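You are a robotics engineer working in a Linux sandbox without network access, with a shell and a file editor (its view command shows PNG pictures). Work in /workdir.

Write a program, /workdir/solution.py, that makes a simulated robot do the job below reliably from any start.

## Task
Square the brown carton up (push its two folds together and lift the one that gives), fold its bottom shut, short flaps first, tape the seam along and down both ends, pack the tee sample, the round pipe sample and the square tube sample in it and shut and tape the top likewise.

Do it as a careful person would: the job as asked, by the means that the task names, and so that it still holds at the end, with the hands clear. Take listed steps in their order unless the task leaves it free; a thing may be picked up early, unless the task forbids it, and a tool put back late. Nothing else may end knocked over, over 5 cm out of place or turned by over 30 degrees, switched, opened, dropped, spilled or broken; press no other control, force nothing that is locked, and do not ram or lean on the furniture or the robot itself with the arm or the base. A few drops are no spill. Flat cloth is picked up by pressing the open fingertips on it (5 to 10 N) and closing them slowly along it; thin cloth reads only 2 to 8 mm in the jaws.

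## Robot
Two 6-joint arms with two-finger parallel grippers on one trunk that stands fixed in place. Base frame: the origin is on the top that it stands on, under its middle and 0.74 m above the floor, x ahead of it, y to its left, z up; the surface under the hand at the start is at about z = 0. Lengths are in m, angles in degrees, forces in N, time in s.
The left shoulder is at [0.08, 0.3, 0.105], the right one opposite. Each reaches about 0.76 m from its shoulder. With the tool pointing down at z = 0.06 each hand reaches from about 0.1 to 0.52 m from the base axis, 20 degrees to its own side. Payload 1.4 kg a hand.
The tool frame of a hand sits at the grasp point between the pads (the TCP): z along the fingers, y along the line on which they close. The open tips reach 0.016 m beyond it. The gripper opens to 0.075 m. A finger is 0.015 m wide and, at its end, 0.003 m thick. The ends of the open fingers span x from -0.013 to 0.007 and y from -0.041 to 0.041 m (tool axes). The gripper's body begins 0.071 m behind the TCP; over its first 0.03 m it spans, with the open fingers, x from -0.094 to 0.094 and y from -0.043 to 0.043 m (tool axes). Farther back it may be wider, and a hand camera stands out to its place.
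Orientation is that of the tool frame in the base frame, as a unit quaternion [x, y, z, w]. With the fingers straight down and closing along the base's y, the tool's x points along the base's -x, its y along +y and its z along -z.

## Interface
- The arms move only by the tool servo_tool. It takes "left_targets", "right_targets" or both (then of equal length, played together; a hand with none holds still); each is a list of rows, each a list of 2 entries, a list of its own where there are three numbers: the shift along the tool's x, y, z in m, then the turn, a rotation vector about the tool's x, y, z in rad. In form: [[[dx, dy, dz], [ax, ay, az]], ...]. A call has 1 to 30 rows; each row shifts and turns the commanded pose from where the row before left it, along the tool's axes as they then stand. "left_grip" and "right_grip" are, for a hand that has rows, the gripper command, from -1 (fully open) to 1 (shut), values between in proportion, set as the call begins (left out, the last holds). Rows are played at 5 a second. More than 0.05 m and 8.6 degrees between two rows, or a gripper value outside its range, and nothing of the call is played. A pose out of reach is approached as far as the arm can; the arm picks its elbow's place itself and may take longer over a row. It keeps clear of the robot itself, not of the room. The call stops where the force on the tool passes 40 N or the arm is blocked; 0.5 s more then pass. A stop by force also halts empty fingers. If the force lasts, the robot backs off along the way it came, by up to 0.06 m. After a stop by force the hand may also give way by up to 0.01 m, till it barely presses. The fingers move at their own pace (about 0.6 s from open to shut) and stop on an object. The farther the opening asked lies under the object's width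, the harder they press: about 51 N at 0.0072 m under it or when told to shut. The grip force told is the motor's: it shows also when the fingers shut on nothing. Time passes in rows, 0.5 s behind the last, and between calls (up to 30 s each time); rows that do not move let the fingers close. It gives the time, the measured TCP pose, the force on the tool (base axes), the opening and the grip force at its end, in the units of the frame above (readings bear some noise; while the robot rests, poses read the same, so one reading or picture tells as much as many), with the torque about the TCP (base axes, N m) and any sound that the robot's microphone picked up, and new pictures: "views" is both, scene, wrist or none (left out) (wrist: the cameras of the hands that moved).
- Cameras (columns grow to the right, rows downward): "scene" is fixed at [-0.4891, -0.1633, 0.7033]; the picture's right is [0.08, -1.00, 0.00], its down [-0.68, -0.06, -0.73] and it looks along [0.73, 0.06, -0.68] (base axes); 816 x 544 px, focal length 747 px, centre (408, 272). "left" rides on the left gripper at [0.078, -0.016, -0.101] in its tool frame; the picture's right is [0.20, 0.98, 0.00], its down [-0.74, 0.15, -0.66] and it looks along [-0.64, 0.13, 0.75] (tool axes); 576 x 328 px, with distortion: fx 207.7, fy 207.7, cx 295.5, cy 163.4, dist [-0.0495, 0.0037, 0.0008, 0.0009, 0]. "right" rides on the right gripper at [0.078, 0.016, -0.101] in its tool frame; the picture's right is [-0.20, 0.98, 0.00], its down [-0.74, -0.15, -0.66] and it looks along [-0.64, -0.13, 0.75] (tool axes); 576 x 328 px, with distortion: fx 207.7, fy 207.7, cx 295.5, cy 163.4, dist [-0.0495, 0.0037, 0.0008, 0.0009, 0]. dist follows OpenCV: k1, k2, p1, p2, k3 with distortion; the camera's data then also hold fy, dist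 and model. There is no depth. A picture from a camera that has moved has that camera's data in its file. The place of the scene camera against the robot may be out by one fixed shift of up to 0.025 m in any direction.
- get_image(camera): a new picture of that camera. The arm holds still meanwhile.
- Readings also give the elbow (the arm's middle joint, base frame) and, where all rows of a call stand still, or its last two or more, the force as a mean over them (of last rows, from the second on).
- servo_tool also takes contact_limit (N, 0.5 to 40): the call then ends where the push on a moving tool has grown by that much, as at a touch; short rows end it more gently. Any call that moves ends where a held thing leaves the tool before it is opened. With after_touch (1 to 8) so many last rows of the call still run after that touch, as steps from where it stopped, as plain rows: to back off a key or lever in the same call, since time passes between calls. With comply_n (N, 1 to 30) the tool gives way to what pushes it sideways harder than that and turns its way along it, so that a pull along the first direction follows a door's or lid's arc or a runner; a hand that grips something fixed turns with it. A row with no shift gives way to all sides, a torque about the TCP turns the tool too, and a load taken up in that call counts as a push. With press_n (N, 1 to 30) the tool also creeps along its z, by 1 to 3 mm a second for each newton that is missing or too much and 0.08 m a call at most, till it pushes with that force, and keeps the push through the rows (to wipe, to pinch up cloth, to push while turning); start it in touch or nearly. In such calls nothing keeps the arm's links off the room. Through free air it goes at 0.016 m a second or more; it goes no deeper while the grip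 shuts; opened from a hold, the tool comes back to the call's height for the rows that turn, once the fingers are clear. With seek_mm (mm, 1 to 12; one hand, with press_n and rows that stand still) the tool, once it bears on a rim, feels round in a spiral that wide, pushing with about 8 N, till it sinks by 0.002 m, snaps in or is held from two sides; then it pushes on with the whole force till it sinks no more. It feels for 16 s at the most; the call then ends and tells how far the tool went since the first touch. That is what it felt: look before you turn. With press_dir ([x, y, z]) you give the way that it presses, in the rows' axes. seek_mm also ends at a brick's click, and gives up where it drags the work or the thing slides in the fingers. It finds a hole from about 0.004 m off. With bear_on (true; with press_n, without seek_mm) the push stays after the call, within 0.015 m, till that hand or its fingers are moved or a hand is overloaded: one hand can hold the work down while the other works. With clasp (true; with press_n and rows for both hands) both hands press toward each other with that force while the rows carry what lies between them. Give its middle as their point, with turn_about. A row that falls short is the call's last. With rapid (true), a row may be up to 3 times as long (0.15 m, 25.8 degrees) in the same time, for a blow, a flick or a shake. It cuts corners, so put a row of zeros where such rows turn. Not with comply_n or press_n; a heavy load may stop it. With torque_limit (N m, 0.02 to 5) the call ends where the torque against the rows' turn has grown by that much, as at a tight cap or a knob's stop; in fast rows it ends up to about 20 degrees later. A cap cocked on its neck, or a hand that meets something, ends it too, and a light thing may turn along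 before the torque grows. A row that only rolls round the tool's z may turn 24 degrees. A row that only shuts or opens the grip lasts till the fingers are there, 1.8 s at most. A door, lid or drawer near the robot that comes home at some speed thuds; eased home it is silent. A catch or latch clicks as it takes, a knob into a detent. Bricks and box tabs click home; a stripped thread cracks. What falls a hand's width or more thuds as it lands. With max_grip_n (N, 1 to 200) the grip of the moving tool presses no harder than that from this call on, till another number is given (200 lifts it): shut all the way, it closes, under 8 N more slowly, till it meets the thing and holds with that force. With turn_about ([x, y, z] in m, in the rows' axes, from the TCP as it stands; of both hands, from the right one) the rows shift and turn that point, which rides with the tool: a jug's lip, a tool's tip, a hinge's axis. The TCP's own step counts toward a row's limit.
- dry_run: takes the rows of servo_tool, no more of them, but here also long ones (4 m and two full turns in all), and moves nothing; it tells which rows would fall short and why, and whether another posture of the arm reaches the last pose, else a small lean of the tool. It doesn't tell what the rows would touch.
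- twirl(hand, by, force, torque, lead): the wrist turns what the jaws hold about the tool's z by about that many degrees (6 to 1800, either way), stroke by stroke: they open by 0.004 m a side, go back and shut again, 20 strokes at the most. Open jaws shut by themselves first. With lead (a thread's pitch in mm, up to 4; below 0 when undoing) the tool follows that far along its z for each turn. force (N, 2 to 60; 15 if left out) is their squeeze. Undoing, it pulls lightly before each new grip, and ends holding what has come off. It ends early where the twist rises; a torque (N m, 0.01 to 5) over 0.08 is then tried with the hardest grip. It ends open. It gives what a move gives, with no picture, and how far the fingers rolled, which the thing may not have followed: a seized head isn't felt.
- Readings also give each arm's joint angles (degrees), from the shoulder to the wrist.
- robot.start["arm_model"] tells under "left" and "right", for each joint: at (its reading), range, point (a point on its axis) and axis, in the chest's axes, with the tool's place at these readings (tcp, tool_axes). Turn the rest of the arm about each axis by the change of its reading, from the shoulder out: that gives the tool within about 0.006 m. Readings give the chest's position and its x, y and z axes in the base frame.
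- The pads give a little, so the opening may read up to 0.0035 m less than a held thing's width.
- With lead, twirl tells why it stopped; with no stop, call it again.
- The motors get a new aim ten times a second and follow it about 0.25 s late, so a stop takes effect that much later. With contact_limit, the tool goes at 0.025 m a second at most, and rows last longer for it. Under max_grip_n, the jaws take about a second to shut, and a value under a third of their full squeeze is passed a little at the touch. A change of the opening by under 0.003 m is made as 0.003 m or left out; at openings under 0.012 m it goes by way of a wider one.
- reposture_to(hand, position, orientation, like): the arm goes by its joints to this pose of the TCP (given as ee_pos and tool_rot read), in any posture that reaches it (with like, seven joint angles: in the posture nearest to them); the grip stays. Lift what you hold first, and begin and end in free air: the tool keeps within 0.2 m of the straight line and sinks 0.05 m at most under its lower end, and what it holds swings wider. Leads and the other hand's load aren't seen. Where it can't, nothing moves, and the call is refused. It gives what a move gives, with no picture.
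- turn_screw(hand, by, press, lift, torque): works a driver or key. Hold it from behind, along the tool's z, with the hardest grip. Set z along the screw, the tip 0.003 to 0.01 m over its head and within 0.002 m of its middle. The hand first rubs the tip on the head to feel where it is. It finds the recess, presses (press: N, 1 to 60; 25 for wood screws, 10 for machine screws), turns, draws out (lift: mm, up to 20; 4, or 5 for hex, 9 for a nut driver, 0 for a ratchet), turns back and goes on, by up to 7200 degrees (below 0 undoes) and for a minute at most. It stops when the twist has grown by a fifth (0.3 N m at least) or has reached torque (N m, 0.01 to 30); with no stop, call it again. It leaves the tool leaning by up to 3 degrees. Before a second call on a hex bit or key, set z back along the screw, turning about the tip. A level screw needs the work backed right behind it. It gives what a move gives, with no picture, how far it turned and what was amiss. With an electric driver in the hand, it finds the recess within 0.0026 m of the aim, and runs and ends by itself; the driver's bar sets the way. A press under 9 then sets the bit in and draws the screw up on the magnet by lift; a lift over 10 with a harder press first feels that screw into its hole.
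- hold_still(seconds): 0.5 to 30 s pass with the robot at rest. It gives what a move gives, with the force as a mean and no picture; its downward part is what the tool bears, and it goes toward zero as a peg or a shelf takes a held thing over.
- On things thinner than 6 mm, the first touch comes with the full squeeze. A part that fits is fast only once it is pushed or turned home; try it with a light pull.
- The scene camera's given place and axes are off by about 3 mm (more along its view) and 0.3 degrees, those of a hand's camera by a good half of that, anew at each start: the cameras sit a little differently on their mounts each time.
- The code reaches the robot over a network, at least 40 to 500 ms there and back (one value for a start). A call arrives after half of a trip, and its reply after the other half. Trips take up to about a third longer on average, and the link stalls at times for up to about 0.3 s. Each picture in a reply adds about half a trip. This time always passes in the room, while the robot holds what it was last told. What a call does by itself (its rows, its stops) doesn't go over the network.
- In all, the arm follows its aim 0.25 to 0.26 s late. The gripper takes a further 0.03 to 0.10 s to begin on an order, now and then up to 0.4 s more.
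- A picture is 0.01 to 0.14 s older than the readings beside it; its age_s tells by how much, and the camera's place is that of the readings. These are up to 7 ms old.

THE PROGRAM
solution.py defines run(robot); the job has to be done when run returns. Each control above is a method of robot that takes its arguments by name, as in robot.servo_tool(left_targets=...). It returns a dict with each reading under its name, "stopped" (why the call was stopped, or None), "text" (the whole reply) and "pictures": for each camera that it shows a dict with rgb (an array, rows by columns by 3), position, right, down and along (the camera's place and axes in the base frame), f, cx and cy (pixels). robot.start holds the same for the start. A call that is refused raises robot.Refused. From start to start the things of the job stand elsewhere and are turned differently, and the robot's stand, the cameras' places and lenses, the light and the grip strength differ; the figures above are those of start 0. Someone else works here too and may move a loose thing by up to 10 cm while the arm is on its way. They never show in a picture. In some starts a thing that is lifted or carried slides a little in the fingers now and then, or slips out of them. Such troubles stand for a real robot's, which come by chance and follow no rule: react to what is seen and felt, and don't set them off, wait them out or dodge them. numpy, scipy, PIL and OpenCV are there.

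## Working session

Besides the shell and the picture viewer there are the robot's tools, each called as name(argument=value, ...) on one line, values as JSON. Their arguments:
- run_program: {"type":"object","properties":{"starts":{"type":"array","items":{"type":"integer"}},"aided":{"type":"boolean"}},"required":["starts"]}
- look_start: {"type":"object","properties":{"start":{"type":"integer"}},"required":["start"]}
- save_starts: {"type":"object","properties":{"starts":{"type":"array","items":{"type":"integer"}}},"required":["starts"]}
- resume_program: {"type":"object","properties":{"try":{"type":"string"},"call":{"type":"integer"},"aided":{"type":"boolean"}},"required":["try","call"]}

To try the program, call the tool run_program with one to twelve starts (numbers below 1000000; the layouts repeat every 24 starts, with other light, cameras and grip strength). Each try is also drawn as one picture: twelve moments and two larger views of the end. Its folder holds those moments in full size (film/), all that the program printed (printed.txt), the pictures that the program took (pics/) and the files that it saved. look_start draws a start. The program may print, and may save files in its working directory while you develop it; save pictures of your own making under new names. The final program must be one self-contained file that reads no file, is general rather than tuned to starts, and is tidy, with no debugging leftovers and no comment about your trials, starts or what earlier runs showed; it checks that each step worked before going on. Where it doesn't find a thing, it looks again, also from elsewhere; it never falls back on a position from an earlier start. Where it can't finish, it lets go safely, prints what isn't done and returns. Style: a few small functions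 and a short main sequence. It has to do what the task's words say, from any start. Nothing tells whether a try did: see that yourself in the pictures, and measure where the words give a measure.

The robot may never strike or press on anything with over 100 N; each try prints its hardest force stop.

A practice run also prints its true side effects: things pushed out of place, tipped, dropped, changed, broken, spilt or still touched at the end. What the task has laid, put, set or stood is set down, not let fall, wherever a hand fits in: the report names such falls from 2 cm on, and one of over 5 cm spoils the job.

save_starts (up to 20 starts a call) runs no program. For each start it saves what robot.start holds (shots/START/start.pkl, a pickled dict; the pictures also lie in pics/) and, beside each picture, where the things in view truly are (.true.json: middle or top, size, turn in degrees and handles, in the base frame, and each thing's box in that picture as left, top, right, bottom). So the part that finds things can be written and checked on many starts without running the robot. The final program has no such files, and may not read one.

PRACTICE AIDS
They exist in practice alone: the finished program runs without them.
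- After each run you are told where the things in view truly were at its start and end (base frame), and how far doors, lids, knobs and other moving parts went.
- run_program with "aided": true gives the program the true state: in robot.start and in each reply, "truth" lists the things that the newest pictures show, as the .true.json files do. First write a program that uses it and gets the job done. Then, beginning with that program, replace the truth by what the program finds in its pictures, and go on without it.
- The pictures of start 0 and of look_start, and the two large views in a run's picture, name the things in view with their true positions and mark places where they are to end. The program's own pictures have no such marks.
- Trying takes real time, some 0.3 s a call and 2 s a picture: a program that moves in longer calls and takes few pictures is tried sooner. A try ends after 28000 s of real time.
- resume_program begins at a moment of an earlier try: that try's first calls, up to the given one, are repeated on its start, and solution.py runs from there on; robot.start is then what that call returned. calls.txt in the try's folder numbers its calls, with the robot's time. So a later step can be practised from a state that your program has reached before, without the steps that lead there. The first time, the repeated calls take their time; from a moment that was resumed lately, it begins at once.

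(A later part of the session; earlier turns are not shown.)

```bash
cd /workdir && cat src/a_geo.py src/c_bot.py
```

```text
"""Square a flat carton up, shut and tape its bottom, pack three samples, shut and tape its top."""
from contextlib import suppress
from copy import copy

import cv2
import numpy as np
from scipy.linalg import block_diag
from scipy.spatial.transform import Rotation

rad, deg, norm = np.radians, np.degrees, np.linalg.norm


class Trouble(Exception):
    """A step did not work."""


class Blocked(Trouble):
    """A hand cannot get where it should; nothing has moved."""


# ---------------------------------------------------------------- geometry (m, degrees, 4x4 poses)

def V(*a):
    return np.stack(np.broadcast_arrays(*a), -1).astype(float)


def unit(v):
    return np.asarray(v, float) / norm(v)


def wrap(a, period=360):
    return (a + period / 2) % period - period / 2


def turn(axis, angle):
    i, j = (axis + 1) % 3, (axis + 2) % 3
    M = np.zeros(np.shape(angle) + (3, 3))
    M[..., axis, axis] = 1
    M[..., i, i] = M[..., j, j] = np.cos(rad(angle))
    M[..., j, i] = np.sin(rad(angle))
    M[..., i, j] = -M[..., j, i]
    return M


def rx(a):
    return turn(0, a)


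def ry(a):
    return turn(1, a)


def rz(a):
    return turn(2, a)


def rot(v):
    return Rotation.from_rotvec(v).as_matrix()


def rotvec(M):
    return Rotation.from_matrix(M).as_rotvec()


def T(p=(0, 0, 0), axes=np.eye(3)):
    M = np.zeros(np.broadcast_shapes(np.shape(p)[:-1], np.shape(axes)[:-2]) + (4, 4))
    M[..., :3, :3], M[..., :3, 3], M[..., 3, 3] = axes, p, 1
    return M


def inv(M):
    return np.linalg.inv(M)


def xf(M, P):
    """Points P, given in the frame (or frames) M, in the outer frame."""
    P = np.asarray(P, float)
    return P @ np.swapaxes(M[..., :3, :3], -1, -2) + (M[..., None, :3, 3] if P.ndim > 1 else M[..., :3, 3])


def shift(M, d):
    return T(d) @ M


def frame(z, x):
    z = unit(z)
    x = unit(np.asarray(x, float) - z * (z @ np.asarray(x, float)))
    return np.stack([x, np.cross(z, x), z], 1)


def flat(x, y, yaw, z=0):
    return T(V(x, y, z), rz(yaw))


def yaw_of(M):
    return deg(np.arctan2(M[1, 0], M[0, 0]))


def lerp(A, B, t):
    return T(A[:3, 3] + (B[:3, 3] - A[:3, 3]) * t, A[:3, :3] @ rot(rotvec(A[:3, :3].T @ B[:3, :3]) * t))


def dist(A, B):
    return norm(A[:3, 3] - B[:3, 3]), deg(norm(rotvec(A[:3, :3].T @ B[:3, :3])))


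def line(A, B, step=.03, angle=7):
    d, a = dist(A, B)
    n = max(1, int(np.ceil(max(d / step, a / angle))))
    return [lerp(A, B, (i + 1) / n) for i in range(n)]


def to_segment(P, A, B):
    d = (B - A)[..., None, :]
    P = P - A[..., None, :]
    t = np.clip((P * d).sum(-1) / (d * d).sum(-1), 0, 1)
    return norm(P - t[..., None] * d, axis=-1)


def solid(M, normals, offsets):
    """A convex obstacle: its outward normals and their offsets."""
    N = np.asarray(normals, float) @ M[:3, :3].T
    return N, np.asarray(offsets, float) + N @ M[:3, 3]


def box(M, lo, hi):
    return solid(M, np.vstack([np.eye(3), -np.eye(3)]), np.r_[hi, -np.asarray(lo)])


def outside(P, radii, solids):
    """How far the balls P stay outside the solids."""
    gaps = [((P @ N.T - d).max(-1) - radii).min(-1) for N, d in solids]
    return np.min(gaps + [np.ones(P.shape[:-2])], 0)


def grid(*axes):
    return np.array(np.meshgrid(*axes), float).reshape(len(axes), -1).T


def optimise(score, middle, span, step, count):
    """The numbers within the span around the middle for which score(*numbers) is highest."""
    rng = np.random.default_rng(0)
    tries = middle + np.vstack([0 * span, rng.uniform(-1, 1, (count, len(span))) * span])
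    for size in (.8, .55, .35, .2, .1, 0):
        best = tries[np.argsort(-score(*tries.T))[:30]]
        tries = np.vstack([best, np.repeat(best, 12, 0) + rng.normal(size=(12 * len(best), len(span))) * step * size])
        tries = np.clip(tries, middle - span, middle + span)
    return tries[0]


def choose(room, usual, span, enough=.025):
    """Numbers near the usual ones for which room(*numbers) is enough, or else as large as can be."""
    usual, span = V(*usual), V(*span)
    return optimise(lambda *x: np.minimum(room(*x), enough) - .008 * norm((V(*x) - usual) / span, axis=-1),
                    usual, span, span / 3, 800)


# ---------------------------------------------------------------- the arms

L, R = 'left', 'right'
OTHER = {L: R, R: L}
BUILT = {L: V(.06, .3, .105), R: V(.06, -.3, .105)}
BASE = dict(BUILT)                              # where the arms stand by the latest pictures
LO = {L: V(-173, -88, 2, -88, -88, -118), R: V(-148, -88, 2, -88, -88, -118)}
HI = {L: V(148, 118, 175, 88, 88, 118), R: V(173, 118, 175, 88, 88, 118)}
UPPER, FORE, BEND, LINK = .264, np.hypot(.245, .06), deg(np.arctan2(.06, .245)), .074
FLANGE, REACH = ry(90), V(.044, 0, .1663)
SLACK = V(.42, .45, .9, .95, .75, .85)          # how far friction leaves each joint behind its aim
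STIFF = V(80, 80, 80, 10, 10, 10)               # N m per rad
LEAD = V(3, 3, 3, 12, 12, 6)                    # the most by which a joint's aim is corrected
END = V(.002, 0, .016)                          # the end of the shut fingers
TIP = T(-END)
X, Y, Z = np.eye(3)


def pointing(head, pitch, roll=0):
    """Axes of a tool that points toward head and down by pitch; unrolled, its camera is underneath."""
    return rz(head) @ ry(pitch) @ rx(roll) @ FLANGE


def tip(S, p, *angles):
    """The tool pose that has the fingers' end at p, pointing so, in the frame S."""
    return S @ T(p, pointing(*angles)) @ TIP


def chain(h, q):
    """Tool pose and shoulder, elbow and the two wrist points, for one or many sets of joint angles."""
    q1, q2, q3, q4, q5, q6 = np.moveaxis(q, -1, 0)
    A = rz(q1)
    B = A @ ry(q2 + q3 + q4 - 90)
    s = BASE[h] + A[..., 0] * .02
    e = s + (A @ ry(q2))[..., 2] * UPPER
    w = e + (A @ ry(q2 + q3 - BEND))[..., 2] * FORE
    c = w + B[..., 0] * LINK
    axes = B @ rz(-q5) @ rx(q6) @ FLANGE
    return T(c + axes @ REACH, axes), s, e, w, c


def fk(h, q):
    return chain(h, np.asarray(q, float))[0]


def ik(h, M):
    """Joint angles for one or many tool poses, and how far they stay within the limits."""
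    M = np.asarray(M)
    c = M[..., :3, 3] - M[..., :3, :3] @ REACH - BASE[h]
    q1 = deg(np.arctan2(c[..., 1], c[..., 0]))
    A = rz(-q1) @ M[..., :3, :3] @ FLANGE.T
    q5 = -deg(np.arcsin(np.clip(A[..., 1, 0], -1, 1)))
    pitch = wrap(deg(np.arctan2(-A[..., 2, 0], A[..., 0, 0])) - 60) + 60
    A = rz(q5) @ ry(-pitch) @ A
    out = np.hypot(c[..., 0], c[..., 1]) - .02 - LINK * np.cos(rad(pitch))
    up = c[..., 2] + LINK * np.sin(rad(pitch))
    span = np.hypot(out, up)
    g = np.arccos(np.clip((span ** 2 - UPPER ** 2 - FORE ** 2) / (2 * UPPER * FORE), -1, 1))
    q2 = deg(np.arctan2(out, up) - np.arctan2(FORE * np.sin(g), UPPER + FORE * np.cos(g)))
    q3 = deg(g) + BEND
    q = np.stack([q1, q2, q3, pitch + 90 - q2 - q3, q5, deg(np.arctan2(A[..., 2, 1], A[..., 1, 1]))], -1)
    return q, np.minimum(np.minimum(q - LO[h], HI[h] - q).min(-1), (UPPER + FORE - span) * 1000)


def jacobian(h, q):
    M, s, e, w, c = chain(h, q)
    side = rz(q[0])[:, 1]
    axes = np.array([Z, side, side, side, np.cross(side, unit(c - w)), M[:3, 2]])
    return np.hstack([np.cross(axes, M[:3, 3] - [BASE[h], s, e, w, c, c]), axes]).T


def joint_line(h, a, b):
    """Tool poses along a straight line of the joints."""
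    probe = fk(h, np.linspace(a, b, 21))
    n = 20 * max(max(d / .04, t / 7.5) for d, t in map(dist, probe, probe[1:]))
    return list(fk(h, np.linspace(a, b, int(n) + 3))[1:])


def hand_balls(h, gap):
    """Centres and radii of balls that fill the hand, the two fingertips first."""
    g, k = gap / 2, .016 if h == R else -.016
    half = [(0, g, .004, .011), (-.018, g + .005, -.04, .026), (-.06, .025, -.074, .035)]
    return np.array([(x, y * side, z, r) for x, y, z, r in half for side in (1, -1)]
                    + [(.08, k, -.11, .024), (.03, 0, -.1, .02), (-.044, 0, -.14, .04)])


def skim(h, axes, normal):
    """By how many degrees the shut hand stands off a face with this normal that its fingertips touch."""
    k = .016 if h == R else -.016
    corners = np.vstack([grid([.007, -.06], [-.027, .027], [-.052]), grid([-.094], [-.043, .043], [-.065]),
                         grid([.1], [k - .022, k + .022], [-.1])]) - END
    return deg(np.arcsin(((corners / norm(corners, axis=1)[:, None]) @ np.swapaxes(axes, -1, -2) @ normal).min(-1)))


def arm_balls(h, q, hand):
    """Centres and radii of balls that fill the hand (first) and the arm, with shoulder and elbow."""
    M, s, e, w, c = chain(h, q)
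    links = [c, w] + [e + (w - e) * t for t in np.arange(0, 1, .17)] + [s + (e - s) * t for t in (.2, .45, .7)]
    P = np.concatenate([xf(M, hand[:, :3]), np.stack(links, -2)], -2)
    return P, np.r_[hand[:, 3], .042, .042, [.035] * 9], s, e


def stand():
    """Ends and radii of the camera post and of the feet of the arms."""
    return {'foot': (0 * Z, .055 * Z, .048), 'pole': (.1 * Z, V(-.195, 0, .6), .035),
            **{h: (p - .105 * Z, p - .015 * Z, .065) for h, p in BASE.items()}}


def off_stand(P, radii):
    return {k: to_segment(P, a, b) - r - radii for k, (a, b, r) in stand().items()}


# ---------------------------------------------------------------- moving

class Bot:
    """Moves the two soft arms, allowing for their friction, their misreadings and the forces that they are to exert."""

    def __init__(self, robot):
        self.robot, self.now = robot, robot.start
        BASE.update(BUILT)
        self.fix, self.tints, ties = 0 * DOUBT, {}, np.diag(DOUBT)
        for h in BASE:                                   # the misreadings cancel where the hands begin
            i = SLOT[h]
            ties[i + 6:i + 9, i:i + 6] = -jacobian(h, self.read_joints(h))[:3] * rad(DOUBT[i:i + 6])
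        self.doubt = ties @ ties.T
        self.sent = {h: self.reading(h) for h in BASE}   # as commanded
        self.goal = {h: self.pose(h) for h in BASE}      # as meant
        self.side = {h: np.zeros(6) for h in BASE}       # which way each joint went last
        self.bias = {h: np.zeros(6) for h in BASE}
        self.push = {h: [] for h in BASE}                # (force, its point in the tool frame)
        self.load = {h: np.zeros((0, 4)) for h in BASE}  # balls that fill what the hand holds
        self.solids = {}

    def call(self, control, **args):
        try:
            reply = getattr(self.robot, control)(**args)
        except self.robot.Refused as why:
            raise Trouble(f'refused: {why}')
        if control != 'get_image':
            self.now = reply
        return reply

    def reading(self, h):
        return T(self.now[h + '_ee_pos'], Rotation.from_quat(self.now[h + '_tool_rot']).as_matrix())

    def offsets(self, h):
        return self.fix[SLOT[h]:][:6]

    def read_joints(self, h):
        return ik(h, shift(self.reading(h), BASE[h] - BUILT[h]))[0]

    def joints(self, h):
        return self.read_joints(h) + self.offsets(h)

    def pose(self, h):
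        return fk(h, self.joints(h))

    def gap(self, h):
        return self.now[h + '_finger_gap']

    def view(self, name, picture):
        self.tints[name] = max(self.tints.get(name, (-1, 1)), white_balance(picture), key=lambda tint: tint[0])
        arm = (self.reading(name), self.read_joints(name)) if name in BASE else ()
        view = View(name, picture, self.tints[name][1], *arm)
        view.pose = view.camera(self.fix)
        balls = [[(*p, r + .006) for p in np.linspace(a, b, 16)] for a, b, r in stand().values()]
        balls.append([(-.2, 0, .64, .09)])
        for h in BASE:
            P, r, _, _ = self.balls(h, self.joints(h))
            balls.append(np.c_[P, r + .012][np.r_[9:len(r) - 11, -9:0] if h == name else slice(None)])
        view.mask(np.vstack(balls), self.gap(name) if name in BASE else 0)
        return view

    def look(self, *cameras):
        return [self.view(c, self.call('get_image', camera=c)['pictures'][c]) for c in cameras or SLOT]

    def align(self, views):
        for view in views:
            view.pose = view.camera(self.fix)

    def correct(self, fix, doubt):
        """Takes over a better guess at the misreadings."""
        for h in BASE:
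            q = ik(h, self.goal[h])[0] + fix[SLOT[h]:][:6] - self.offsets(h)
            BASE[h] = BUILT[h] + fix[SLOT[h] + 6:][:3]
            self.goal[h] = fk(h, q)
        self.fix, self.doubt = fix, doubt + np.diag(DOUBT ** 2) * .001

    def aims(self, h, path):
        """What to command so that the hand follows the path and exerts its push."""
        joints, margin = ik(h, [self.goal[h]] + path)
        if margin[1:].min() < -2:
            raise Blocked(f'the {h} hand cannot reach there')
        aims = []
        for M, before, q in zip(path, joints, joints[1:]):
            self.side[h] = np.clip(self.side[h] + (q - before) / .2, -1, 1)
            wrench = sum((np.r_[F, np.cross(M[:3, :3] @ p, F)] for F, p in self.push[h]), np.zeros(6))
            lead = SLACK * self.side[h] + self.bias[h] + deg(jacobian(h, q).T @ wrench / STIFF)
            aims.append(shift(fk(h, np.clip(q + lead - self.offsets(h), LO[h], HI[h])), BUILT[h] - BASE[h]))
        self.goal[h] = path[-1]
        return aims

    def play(self, paths, grips=(), **options):
        """Plays a list of poses for one hand or both."""
        n = max(map(len, paths.values()))
        aims = {h: self.aims(h, list(p) + [p[-1]] * (n - len(p))) for h, p in paths.items()}
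        poses = {h: [self.sent[h]] for h in paths}
        for i in range(n):
            k = max(len(line(poses[h][-1], aims[h][i], .048, 8.3)) for h in paths)
            for h, done in poses.items():
                done += [lerp(done[-1], aims[h][i], (j + 1) / k) for j in range(k)]
        for i in range(0, len(poses[h]) - 1, 30):
            args = {h + '_grip': g for h, g in dict(grips).items()}
            for h, all_poses in poses.items():
                part = np.array(all_poses[i:i + 31])
                args[h + '_targets'] = [[D[:3, 3].tolist(), rotvec(D[:3, :3]).tolist()]
                                        for D in inv(part[:-1]) @ part[1:]]
                self.sent[h] = part[-1]
            reply = self.call('servo_tool', **args, **options)
            if reply['stopped'] or 'approached as far' in reply['text']:
                for h in paths:
                    self.resume(h)
                raise Trouble(f"a move was stopped: {reply['stopped']}")

    def resume(self, h):
        """Starts afresh from where the hand is, after a call that ended early."""
        self.relax(h)
        self.sent[h], self.goal[h] = self.reading(h), self.pose(h)
        self.call('reposture_to', hand=h, position=self.now[h + '_ee_pos'], orientation=self.now[h + '_tool_rot'])

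    def move(self, h, goal, step=.03, wait=0, grip=None, **options):
        self.play({h: line(self.goal[h], goal, step) + [goal] * wait}, {} if grip is None else {h: grip}, **options)

    def moves(self, goals, step=.03):
        self.play({h: line(self.goal[h], goal, step) for h, goal in goals.items()})

    def nudge(self, h, d, step=.03, **options):
        self.move(h, shift(self.goal[h], d), step, **options)

    def hold(self, rows=3):
        """Both hands stay, with whatever push they have been given."""
        self.play({h: [self.goal[h]] * rows for h in BASE})

    def grip(self, h, value, **options):
        self.move(h, self.goal[h], wait=3, grip=value, **options)

    def press(self, h, force, at=END):
        self.push[h] = [(force, at)]
        self.move(h, self.goal[h], wait=2)

    def lag(self, h):
        return ik(h, self.goal[h])[0] - self.joints(h)

    def settle(self, *hands):
        """Takes out what is left between the goals and the readings."""
        for _ in range(3):
            hands = [h for h in hands if (V(*dist(self.pose(h), self.goal[h])) > (.0012, 1)).any()]
            for h in hands:
                off = abs(self.lag(h)) > .12
                self.side[h][off] = np.sign(self.lag(h)[off])
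                self.bias[h][off] += .8 * self.lag(h)[off]
            if hands:
                self.play({h: [self.goal[h]] for h in hands})

    def steer(self, paths, grips=(), **options):
        """Plays the paths against some load, and makes up in later moves for what the hands trail."""
        self.play(paths, grips, **options)
        for h in paths:
            self.bias[h] = np.clip(self.bias[h] + .7 * self.lag(h), -LEAD, LEAD)

    def follow(self, paths, within=.005, tries=4):
        """Steers along the paths and keeps pushing till the hands have got to their ends."""
        for _ in range(tries):
            self.steer(paths)
            if all(dist(self.pose(h), self.goal[h])[0] < within for h in paths):
                return True
            paths = {h: [self.goal[h]] for h in paths}
        return False

    def relax(self, *hands):
        for h in hands:
            self.push[h], self.bias[h] = [], np.zeros(6)

    def touch(self, h, goal, early=.008, far=.02):
        """Creeps to the goal and on until something holds the hand back; gives the pose there."""
        way = unit(goal[:3, 3] - self.goal[h][:3, 3])
        self.move(h, shift(goal, -way * early), .008)
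        least = np.inf
        for _ in range(int((early + far) / .004) + 1):
            lag = (self.goal[h] - self.pose(h))[:3, 3] @ way
            least = min(least, lag)
            if lag - least > .005:
                break
            self.nudge(h, way * .004, .002)
        return self.pose(h)

    def balls(self, h, q, gap=None):
        return arm_balls(h, q, np.vstack([hand_balls(h, self.gap(h) if gap is None else gap), self.load[h]]))

    def obstacles(self, skip=()):
        return [part for name, parts in self.solids.items() if name not in skip for part in parts]

    def room(self, h, q, skip=(), gap=None, more=(), other=None, tips=0):
        """How much room the arm has at one or many sets of joint angles; tips is added to that of the fingertips."""
        P, r, s, e = self.balls(h, q, gap)
        fixed = off_stand(P, r)
        own = np.minimum(fixed.pop(h), to_segment(P, s, e) - .039 - r)[..., :-11]
        gaps = [g.min(-1) for g in fixed.values()] + [own.min(-1) - .005]
        if 'arm' not in skip:
            Q, t, _, _ = self.balls(OTHER[h], ik(OTHER[h], self.goal[OTHER[h]] if other is None else other)[0], gap)
            gaps.append((norm(P[..., None, :] - Q[..., None, :, :], axis=-1) - r[:, None] - t).min((-1, -2)) - .015)
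        r[:2] -= tips
        return np.min(gaps + [outside(P, r, self.obstacles(skip) + list(more)), (P[..., 2] - r).min(-1) + .008], 0)

    def fit(self, h, poses, skip=(), gap=0, more=(), other=None):
        """How well the arm fits at all of these tool poses, fingertips touching: above 0 where it does."""
        q, margin = ik(h, np.stack(np.broadcast_arrays(*poses), -3))
        return np.minimum((margin - 3) / 400, self.room(h, q, skip, gap, more, other, .03)).min(-1)

    def route(self, h, a, z):
        """Joint angles to pass on a free way from a to z."""
        ends = [(self.room(h, q), fk(h, q)[:3, 3]) for q in (a, z)]

        def free(u, v, need):
            q = np.linspace(u, v, 30)
            M, _, _, _, c = chain(h, q)
            for room, p in ends:
                need = np.minimum(need, room - .003 + .2 * norm(M[..., :3, 3] - p, axis=-1))
            outward = ((c - BASE[h]) * rz(q[..., 0])[..., 0]).sum(-1)
            return ((self.room(h, q) > need) & (outward > .05) & (q[..., 2] > 20)).all(0)

        if free(a, z, .03):
            return [z]
        rng, weight = np.random.default_rng(0), V(1.5, 1.5, 1, .6, .5, .4)
        for need, spread in ((.035, .8), (.03, 1.3), (.022, 1), (.015, 1.5), (.008, 1)):
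            via = a + (z - a) * rng.choice([0, .3, .5, .7, 1], (1500, 1))
            via += (rng.normal(size=via.shape) * 22 + V(0, -12, -6, 0, 0, 0)) * spread * rng.uniform(.2, 1, (1500, 1))
            via = np.clip(via, LO[h] + 8, HI[h] - 8)
            via = via[self.room(h, via) > need][:250]
            first, last = via[free(via * 0 + a, via, need)], via[free(via, via * 0 + z, need)]
            u, v = np.repeat(first, len(last), 0), np.tile(last, (len(first), 1))
            cost = sum(norm(d * weight, axis=-1) for d in (u - a, v - u, z - v))
            for batch in np.array_split(np.argsort(cost)[:600], 6) if len(cost) > 5 else ():
                good = batch[free(u[batch], v[batch], need)]
                if len(good):
                    return [u[good[0]], v[good[0]], z]
        raise Blocked(f'no free way for the {h} hand')

    def travel(self, h, goal, grip=None, **options):
        """Goes to the goal by a way that keeps clear of everything known."""
        a, (z, margin) = ik(h, self.goal[h])[0], ik(h, goal)
        if margin < 0:
            raise Blocked(f'the {h} hand cannot reach there')
        way = [a] + self.route(h, a, z)
        self.bias[h] *= 0
        path = [M for u, v in zip(way, way[1:]) for M in joint_line(h, u, v)]
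        self.play({h: path + [goal]}, {} if grip is None else {h: grip}, **options)

    def peer(self, h, target, way, distance=.3, roll=0):
        """Brings the hand's camera to look at the target, about along the way."""
        k = .016 if h == R else -.016

        def pose(head, pitch, roll, d):
            A = pointing(head, pitch, roll)
            ray = A @ unit((-.45, -k * 8, .88))
            return T(target - ray * d[..., None] - A @ V(.078, k, -.101), A), ray

        def room(*x):
            M, ray = pose(*x)
            q = ik(h, M)[0]
            compact = np.minimum(q[:, 2] - 35, 150 - q[:, 2]) / 400
            out = norm((xf(M, -REACH) - BASE[h])[:, :2], axis=-1) - .08
            return np.min([self.fit(h, [M], gap=None), compact, out, 0 * out + .05], 0) + .05 * (ray @ unit(way) - 1)

        x = choose(room, (deg(np.arctan2(*(target - BASE[h])[1::-1])), 60, roll, distance), (120, 70, 120, .1), .05)
        self.travel(h, pose(*x)[0], grip=1 if not len(self.load[h]) else None)
```

```bash
cd /workdir && cat src/b_see.py src/d_things.py
```

```text
# ---------------------------------------------------------------- seeing

BENCH, CARD, ORANGE, RED, GREEN, PLAIN = range(6)

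# How far the readings may be off: for each arm its joints, its foot and its camera, then the scene camera's pose.
DOUBT = V(*[.6, .7, 1.1, 3, 2.2, 3, .002, .002, .005, .002, .002, .003] * 2, .013, .013, .013, .3, .3, .3)
SLOT = {L: 0, R: 12, 'scene': 24}


def white_balance(picture):
    """Gains that give the bench its usual blue, and how much of the bench the picture shows."""
    r, g, b = np.log(cv2.GaussianBlur(np.float32(picture['rgb']), (0, 0), 1.5) + 6).reshape(-1, 3).T
    bench = (r - b < min(np.percentile(r - b, 6) + .15, -.1)) & (r - b > -.75)
    if bench.mean() < .02:
        return 0, np.ones(3)
    return bench.mean(), np.exp(V(-.2 - np.median((r - g)[bench]), 0, .17 - np.median((b - g)[bench])))


class View:
    """A picture, sorted into colours, with what of the robot stands in it."""

    def __init__(self, name, picture, tint, hand=None, joints=None):
        self.name, self.lens, self.hand, self.joints = name, picture, hand, joints
        axes = np.stack([picture[k] for k in ('right', 'down', 'along')], 1)
        self.read = self.pose = T(picture['position'], Rotation.from_matrix(axes).as_matrix())
        self.rgb = np.float32(picture['rgb'] * tint)
        r, g, b = np.log(cv2.GaussianBlur(self.rgb, (0, 0), .8) + 6).transpose(2, 0, 1)
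        self.colour = np.select([np.minimum(g - r, g - b) > .25, r - b < -.19, r - g > .7, r - b > .9, r - b > .27],
                                [GREEN, BENCH, RED, ORANGE, CARD], PLAIN).astype(np.uint8)
        self.robot = np.full(r.shape, 9, np.float32)

    def camera(self, fix):
        """Where the camera truly is, if the readings are off by fix."""
        own = fix[SLOT[self.name]:]
        if self.name == 'scene':
            return shift(self.read, own[:3]) @ T(axes=rot(rad(own[3:6])))
        hand = shift(fk(self.name, self.joints + own[:6]), BUILT[self.name] + own[6:9] - BASE[self.name])
        return hand @ inv(self.hand) @ self.read @ T(own[9:12])

    def mask(self, balls, gap):
        """Notes how far off the robot is in each pixel; a hand's own fingers count as 0."""
        eye, A = self.pose[:3, 3], rad(np.arange(0, 360, 30))
        for *centre, radius in sorted(balls.tolist(), key=lambda ball: -norm(ball[:3] - eye)):
            if xf(inv(self.pose), centre)[2] > radius:
                ring = xf(T(centre, frame(centre - eye, self.pose[:3, 0])), V(np.cos(A), np.sin(A), 0) * radius)
                cv2.fillConvexPoly(self.robot, np.int32(self.pixels(ring)), norm(centre - eye) - radius / 2)
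        for part in hand_hulls(gap) if self.name in BASE else ():
            corners = cv2.convexHull(np.int32(self.pixels(xf(self.hand, part), self.read)))
            cv2.polylines(cv2.fillConvexPoly(self.robot, corners, 0), [corners], True, 0, 9)

    def pixels(self, P, pose=None):
        P, lens = xf(inv(self.pose if pose is None else pose), P), self.lens
        x, y = np.moveaxis(np.clip(P[..., :2] / np.maximum(P[..., 2:], 1e-4), -2.2, 2.2), -1, 0)
        k1, k2, p1, p2, k3 = lens.get('dist', np.zeros(5))
        s = x * x + y * y
        k = 1 + s * (k1 + s * (k2 + s * k3))
        x, y = x * k + 2 * p1 * x * y + p2 * (s + 2 * x * x), y * k + p1 * (s + 2 * y * y) + 2 * p2 * x * y
        return np.stack([lens['f'] * x + lens['cx'] - .5, lens.get('fy', lens['f']) * y + lens['cy'] - .5], -1)

    def at(self, image, uv, beyond=0):
        u, v = np.moveaxis(np.int32(np.round(uv)), -1, 0)
        within = (u >= 0) & (u < image.shape[1]) & (v >= 0) & (v < image.shape[0])
        return np.where(within, image[v * within, u * within], beyond)

    def hidden(self, P):
        """Which points lie outside the picture or behind the robot."""
        return self.at(self.robot, self.pixels(P)) < norm(P - self.pose[:3, 3], axis=-1)


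def hand_hulls(gap):
    g = gap / 2
    finger = np.array([(.007, g, .016), (-.003, g + .003, .016), (.007, g + .008, -.008), (.007, g, -.07),
                       (.007, g + .028, -.05), (-.06, g + .028, -.055), (-.06, g, -.055), (-.06, g + .028, -.08)])
    return finger, finger * (1, -1, 1), grid((-.09, -.005), (-.044, .044), (-.068, -.11))


class Shape:
    """A prism of one colour, with points along its edges."""

    def __init__(self, outline, z0, z1, colour, step):
        A, self.colour = np.array(outline, float), colour
        B = np.roll(A, -1, 0)
        out = (B - A)[:, ::-1] * (1, -1) / norm(B - A, axis=1)[:, None]
        self.normals = np.vstack([np.c_[out, np.zeros(len(A))], Z, -Z])
        self.offsets = np.r_[(out * A).sum(1), z1, -z0]
        edges = [(V(*a, z), V(*b, z)) for a, b in zip(A, B) for z in (z0, z1)] + [(V(*a, z0), V(*a, z1)) for a in A]
        marks = [(a + (b - a) * (i + .5) / n, unit(b - a))
                 for a, b in edges for n in [round(norm(b - a) / step + .1)] for i in range(n)]
        self.points, self.ways = np.swapaxes(marks, 0, 1)

    def depth(self, M, eye, rays):
        """After what part of their length the rays enter the shape at the pose M."""
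        room = self.offsets - self.normals @ xf(inv(M), eye)
        slope = rays @ M[:3, :3] @ self.normals.T + 1e-12
        enter = np.where(slope < 0, room / slope, 0).max(-1)
        return np.where(enter < np.where(slope > 0, room / slope, np.inf).min(-1), enter, np.inf)


def block(lo, hi, colour, step=.012):
    return Shape([lo[:2], (hi[0], lo[1]), hi[:2], (lo[0], hi[1])], lo[2], hi[2], colour, step)


def drum(x, y, radius, z0, z1, colour, sides=24):
    A = rad(np.arange(sides) * 360 / sides)
    return Shape(np.c_[x + radius * np.cos(A), y + radius * np.sin(A)], z0, z1, colour, 7 * radius / sides)


def marks(shapes, poses):
    return np.concatenate([xf(M, s.points) for s, M in zip(shapes, np.moveaxis(poses, -3, 0))], -2)


def cast(shapes, poses, eye, P):
    """Colour of the first shape on the way from the eye through each point (-1: none), and how far off it is."""
    depth = np.array([s.depth(M, eye, P - eye) for s, M in zip(shapes, poses)])
    first = depth.min(0)
    return np.where(first < np.inf, V(*[s.colour for s in shapes])[depth.argmin(0)], -1), first


def outline(view, shapes, poses):
    """The marks that lie on a visible border of colours: numbers, inner colours and outward ways in the picture."""
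    P, eye = marks(shapes, poses), view.pose[:3, 3]
    ways = np.concatenate([s.ways @ M[:3, :3].T for s, M in zip(shapes, poses)])
    mine = np.concatenate([[s.colour] * len(s.points) for s in shapes])
    side = np.cross(P - eye, ways)
    side *= (norm(P - eye, axis=1) / view.lens['f'] / (norm(side, axis=1) + 1e-9))[:, None]
    colour, depth = cast(shapes, poses, eye, P + V(-3, -.2, .2, 3)[:, None, None] * side)
    same, here = colour == mine, abs(depth - 1) < .008 / norm(P - eye, axis=1)
    sign = (same[0] & same[1] & here[1] & ~same[2] & ~same[3]) * 1 - (same[3] & same[2] & here[2] & ~same[1] & ~same[0])
    keep = np.flatnonzero(sign)
    keep = keep[~view.hidden(P[keep])]
    uv = view.pixels(P[keep])
    along = view.pixels(P[keep] + ways[keep] * 1e-3) - uv
    out = along[:, ::-1] * (1, -1) / (norm(along, axis=1)[:, None] + 1e-9)
    out *= np.sign(((view.pixels(P[keep] + side[keep] * sign[keep, None]) - uv) * out).sum(1))[:, None]
    return keep, mine[keep], uv, out


def borders(view, uv, out, mine, reach):
    """How far along the outward ways the colours end, and where they clearly do."""
    t = np.arange(-reach - 5, reach + 6)
    spots = uv[:, None] + t[:, None] * out[:, None]
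    inside = (view.at(view.colour, spots, 99) == mine[:, None]) * 1.
    inside[view.at(view.robot, spots) == 0] = .5
    step = sum(np.roll(inside, k, 1) - np.roll(inside, -k, 1) for k in (1, 2, 3, 4))[:, 5:-5]
    i = (step - abs(t[5:-5]) / reach).argmax(1)
    spots = np.float32(uv[:, None] + (t[5 + i, None] + np.arange(-3, 4))[..., None] * out[:, None])
    rgb = cv2.remap(view.rgb, spots, None, cv2.INTER_LINEAR)
    rgb = rgb - .7 * rgb.mean(-1, keepdims=True)
    drop = (rgb[:, 0] - rgb[:, -1])[:, None]
    share = np.clip(((rgb - rgb[:, -1:]) * drop).sum(-1) / ((drop * drop).sum(-1) + 1), 0, 1)
    return t[5 + i] + share.sum(1) - 3.2, step.max(1) >= 3


def refine(views, shapes, place, x, spread, slack=.02):
    """Fits the numbers x, known to within their spread (a covariance), to the outlines in the views.

    place(x) gives the poses of the shapes and of the cameras. Gives x, its spread and the share of outline met."""
    prior, start, x = inv(spread), x, x.copy()
    for stage in np.geomspace(slack, .0015, int(3 * np.log(slack / .0015))):
        poses, cameras = place(x)
        found = []
        for view, view.pose in zip(views, cameras):
            keep, mine, uv, out = outline(view, shapes, poses)
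            if len(keep):
                reach = int(4 + stage * view.lens['f'] / norm(poses[0][:3, 3] - view.pose[:3, 3]))
                off, clear = borders(view, uv, out, mine, reach)
                found.append((view, keep, out, (uv * out).sum(1) + off, clear, reach))
        if not found:
            return start, spread, 0

        def misses(x):
            poses, cameras = place(x)
            P = marks(shapes, poses)
            return np.concatenate([(view.pixels(P[keep], cameras[views.index(view)]) * out).sum(1) - seen
                                   for view, keep, out, seen, _, _ in found])

        clear = np.concatenate([f[4] for f in found])
        width = np.concatenate([np.full(len(f[1]), f[5] / 2 - .8) for f in found])
        miss, steps = misses(x), np.sqrt(np.diag(spread)) * 1e-3
        J = np.array([(misses(x + d) - miss) / d.max() for d in np.diag(steps)]).T
        change = np.zeros(len(x))
        for _ in range(6):
            weight = clear / (1 + ((miss + J @ change) / width) ** 2) ** 2 / 4
            known = J.T @ (J * weight[:, None]) + prior
            change = -np.linalg.solve(known, J.T @ (weight * miss) + prior @ (x - start))
        x += change
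    return x, inv(known), (clear & (abs(miss + J @ change) < 2)).sum() / (len(miss) + 10)


def suit(views, probes, poses):
    """How well the colours in the views suit a thing at each of the poses. A probe is points and a score per colour."""
    total = np.zeros(len(poses))
    for view in views:
        for points, scores in probes:
            P = xf(poses, points)
            uv = view.pixels(P)
            free = view.at(view.robot, uv) > norm(P - view.pose[:3, 3], axis=-1)
            total += (V(*scores)[view.at(view.colour, uv)] * free).mean(1)
    return total


# ---------------------------------------------------------------- the things

LONG, SHORT, FLAP, WALL = .11, .075, .075, .004     # half sides within the carton, a flap's length, the card
HINGE = V(.0465, .0505, .0465, .0505)               # from the middle of the walls to the hinge of each flap


class Thing:
    """Something on the bench at x (place, turn and what else may vary), with shapes, their poses and colour probes.

    A probe is a set of points with a score each for bench, card, orange, red, green and plain."""
    spread, parts = V(.02, .02, 8), T()[None]

    def __init__(self, *x):
        self.x = V(*x)

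    @property
    def pose(self):
        return flat(*self.x[:3])

    def poses(self, x):
        return np.broadcast_to(flat(*x) @ self.parts, (len(self.shapes), 4, 4))

    def solids(self, x):
        return [solid(M, s.normals, s.offsets) for s, M in zip(self.shapes, self.poses(x))]


class Leaflet(Thing):
    name, parts = 'leaflet', T([(0, -.0965, 0), (0, 0, 0)], rx(V(-26.8, 0)))
    shapes = [block((-.21, 0, 0), (.21, .001, .297), PLAIN, .02),
              block((-.21, -.096, 0), (.21, .096, .001), PLAIN, .02)]
    probes = [(xf(parts[0], grid(np.linspace(-.2, .2, 9), [0], np.linspace(.008, .285, 7))), (-2, .5, .5, 0, -1, .5)),
              (xf(parts[0], grid([-.15, -.05, .05, .15], [0], [.05, .07, .17, .19])), (-1, .8, .8, 0, -1, -.4)),
              (xf(parts[0], grid(np.linspace(-.2, .2, 9), [0], [.008])), (-1, -.5, -1, -1, -1, .4)),
              (grid(np.linspace(-.24, .24, 11), [-.112], [0]), (.7, .3, 0, 0, 0, -.7)),
              (grid([-.235, .235], [-.1, -.08], [0]), (.5, .2, 0, 0, 0, -.5))]

    def solids(self, x):
        return [solid(flat(*x), [X, -X, Z, (0, -.893, .451), (0, .977, .214), -Y], [.21, .21, .266, .087, .094, .097])]


class Gun(Thing):
    name = 'tape gun'
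    shapes = [drum(.038, .01, .053, .005, .053, ORANGE), drum(.038, .01, .037, .005, .055, RED),
              block((-.153, -.028, .015), (-.028, -.006, .043), RED, .008)]
    probes = [(grid(np.linspace(-.145, -.04, 8), [-.017], [.035]), (-.5, -.5, 0, 1, -.5, -.3)),
              (grid([.02, .056], [-.008, .028], [.055]), (-.3, -.3, 0, .6, -.3, -.2)),
              (rz(np.arange(0, 360, 45))[:, :, 0] * .045 + (.038, .01, .052), (-.4, 0, .6, 0, -.4, -.2))]

    balls = np.array([(.141, -.05, .029, .028), (.093, -.021, .029, .03), (.038, .01, .029, .058)]
                     + [(x, -.017, .029, .022) for x in (-.04, -.075, -.11, -.14)])
    width, opening, weight = .022, .06, 4.5

    def solids(self, x):
        return [box(flat(*x), (-.154, -.03, 0), (0, 0, .045)), box(flat(*x), (-.02, -.063, 0), (.154, .063, .058))]

    def grasp(self, along=0, head=0, pitch=90, roll=0):
        return T(V(-.062 + along, -.018, .023), pointing(175 + head, pitch, roll))


class Carton(Thing):
    """x goes on with the angle of its walls and those of its upper flaps. It lies as long as its height is 0."""
    name, height, lower = 'carton', 0, np.zeros(4)
    spread = V(.02, .02, 8, 6, 2, 2, 2, 2)
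    shapes = ([block((0, -w, -h), (WALL, w, h), CARD) for w, h in zip((SHORT, LONG) * 2, HINGE)]
              + [block((-WALL / 2, WALL - w, 0), (WALL / 2, w - WALL, FLAP), CARD) for w in (SHORT, LONG) * 4])

    def but(self, pose=None, angle=None, upper=None, **others):
        """A guess at the carton after a change."""
        guess = copy(self)
        guess.x = np.r_[self.x[:3] if pose is None else (*pose[:2, 3], yaw_of(pose)),
                        self.x[3] if angle is None else angle, self.x[4:] if upper is None else upper]
        vars(guess).update(others)
        return guess

    def poses(self, x):
        """Poses of the walls (facing +x, +y, -x, -y), their upper flaps and their lower flaps."""
        side = rz(-x[3])[:, 0] * SHORT
        middle = T(Z * self.height) if self.height else T(ry(-x[3])[:, 0] * SHORT + Z * WALL, rx(-90))
        walls = flat(*x[:3]) @ middle @ T([X * LONG, -side, -X * LONG, side], rz(V(90 - x[3], 90, 270 - x[3], 270)))
        return np.concatenate([walls] + [walls @ T(axes=rx(a)) @ T(V(WALL / 2, 0, HINGE), ry(-bent))
                                         for a, bent in ((0, x[4:]), (180, self.lower))])

    @property
    def probes(self):
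        P = marks(self.shapes, self.poses(np.r_[0, 0, 0, self.x[3:]]))
        middle, half = (P.max(0) + P.min(0)) / 2, (P.max(0) - P.min(0)) / 2
        rim = grid(*[np.linspace(-1, 1, 7)] * 2, [0])
        return [(middle + (P[::len(P) // 70] - middle) * .9, (-1.5, 1, 1, 0, -.5, -.5)),
                (rim[abs(rim).max(1) == 1] * (half + .012) + middle * (1, 1, 0), (.3, -.3, 0, 0, 0, 0))]


class Sample(Thing):
    """A grey piece of metal; half is half its size, and width is what the jaws hold of it."""
    spread, weight = V(.015, .015, 15), 1

    @property
    def probes(self):
        ring = grid(*[np.linspace(-1, 1, 5)] * 2, [0])
        P = marks(self.shapes, self.poses(np.zeros(3)))
        return [(P[::3] * .8 + Z * .003, (-1, -1, -1, -1, -1, 1)),
                (ring[abs(ring).max(1) == 1] * (self.half + .007), (.5, 0, 0, 0, 0, -.5))]

    @property
    def balls(self):
        return V(V(-1, 0, 1) * (self.half[0] - self.half[1]), 0, self.half[2], self.half[1] + .004)

    def solids(self, x):
        return [box(flat(*x), self.half * (-1, -1, 0), self.half * (1, 1, 2))]

    def grasp(self, along=0, head=0, pitch=90, roll=0):
        return T(V(along, 0, self.half[2] + .007), pointing(head, pitch, roll))


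class Tee(Sample):
    name, half, width, opening = 'tee sample', V(.04, .024, .018), .005, .045
    shapes = [block((-.04, -.024, 0), (.04, .024, .005), PLAIN, .006),
              block((-.04, -.0025, 0), (.04, .0025, .036), PLAIN, .006)]


class Pipe(Sample):
    name, half, width, opening = 'round pipe sample', V(.024, .024, .019), .048, .075
    shapes = [drum(0, 0, .024, 0, .038, PLAIN)]


class Tube(Sample):
    name, half, width, opening = 'square tube sample', V(.045, .015, .015), .03, .065
    shapes = [block((-.045, -.015, 0), (.045, .015, .03), PLAIN, .006)]


def locate(b, thing, views, x, slack):
    """Fits the thing's numbers and the robot's misreadings together; gives the share of outline met first."""
    n = len(x)
    x, spread, share = refine(views, thing.shapes, lambda x: (thing.poses(x[:n]), [v.camera(x[n:]) for v in views]),
                              np.r_[x, b.fix], block_diag(np.diag(thing.spread ** 2), b.doubt), slack)
    return share, x[:n], x[n:], spread[n:, n:]


def seek(b, thing, views, span, slack):
    """The best fit for the thing within the span around where it was last."""
    fit = locate(b, thing, views, thing.x, slack)
    if fit[0] > .7:
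        return fit
    b.align(views)
    span, step, probes = V(*span), np.minimum(V(*span) / 4, (.025, .025, 12)), thing.probes
    x = optimise(lambda *x: suit(views, probes, flat(*x)), thing.x[:3], span, step, int(np.prod(1 + 2 * span / step)))
    return max(fit, locate(b, thing, views, np.r_[x, thing.x[3:]], slack), key=lambda fit: fit[0])


def find(b, guesses, views, span=(.13, .13, 30), slack=.02, least=.3):
    """Gives that guess at a thing which the views bear out best, and notes where it is. None if they show none."""
    (share, x, fix, doubt), thing = max(((seek(b, g, views, span, slack), g) for g in guesses), key=lambda f: f[0][0])
    if share < least:
        return None
    thing.x, thing.share, b.solids[thing.name] = x, share, thing.solids(x)
    if share > .7 and not any(b.push.values()):
        b.correct(fix, doubt)
    return thing
```

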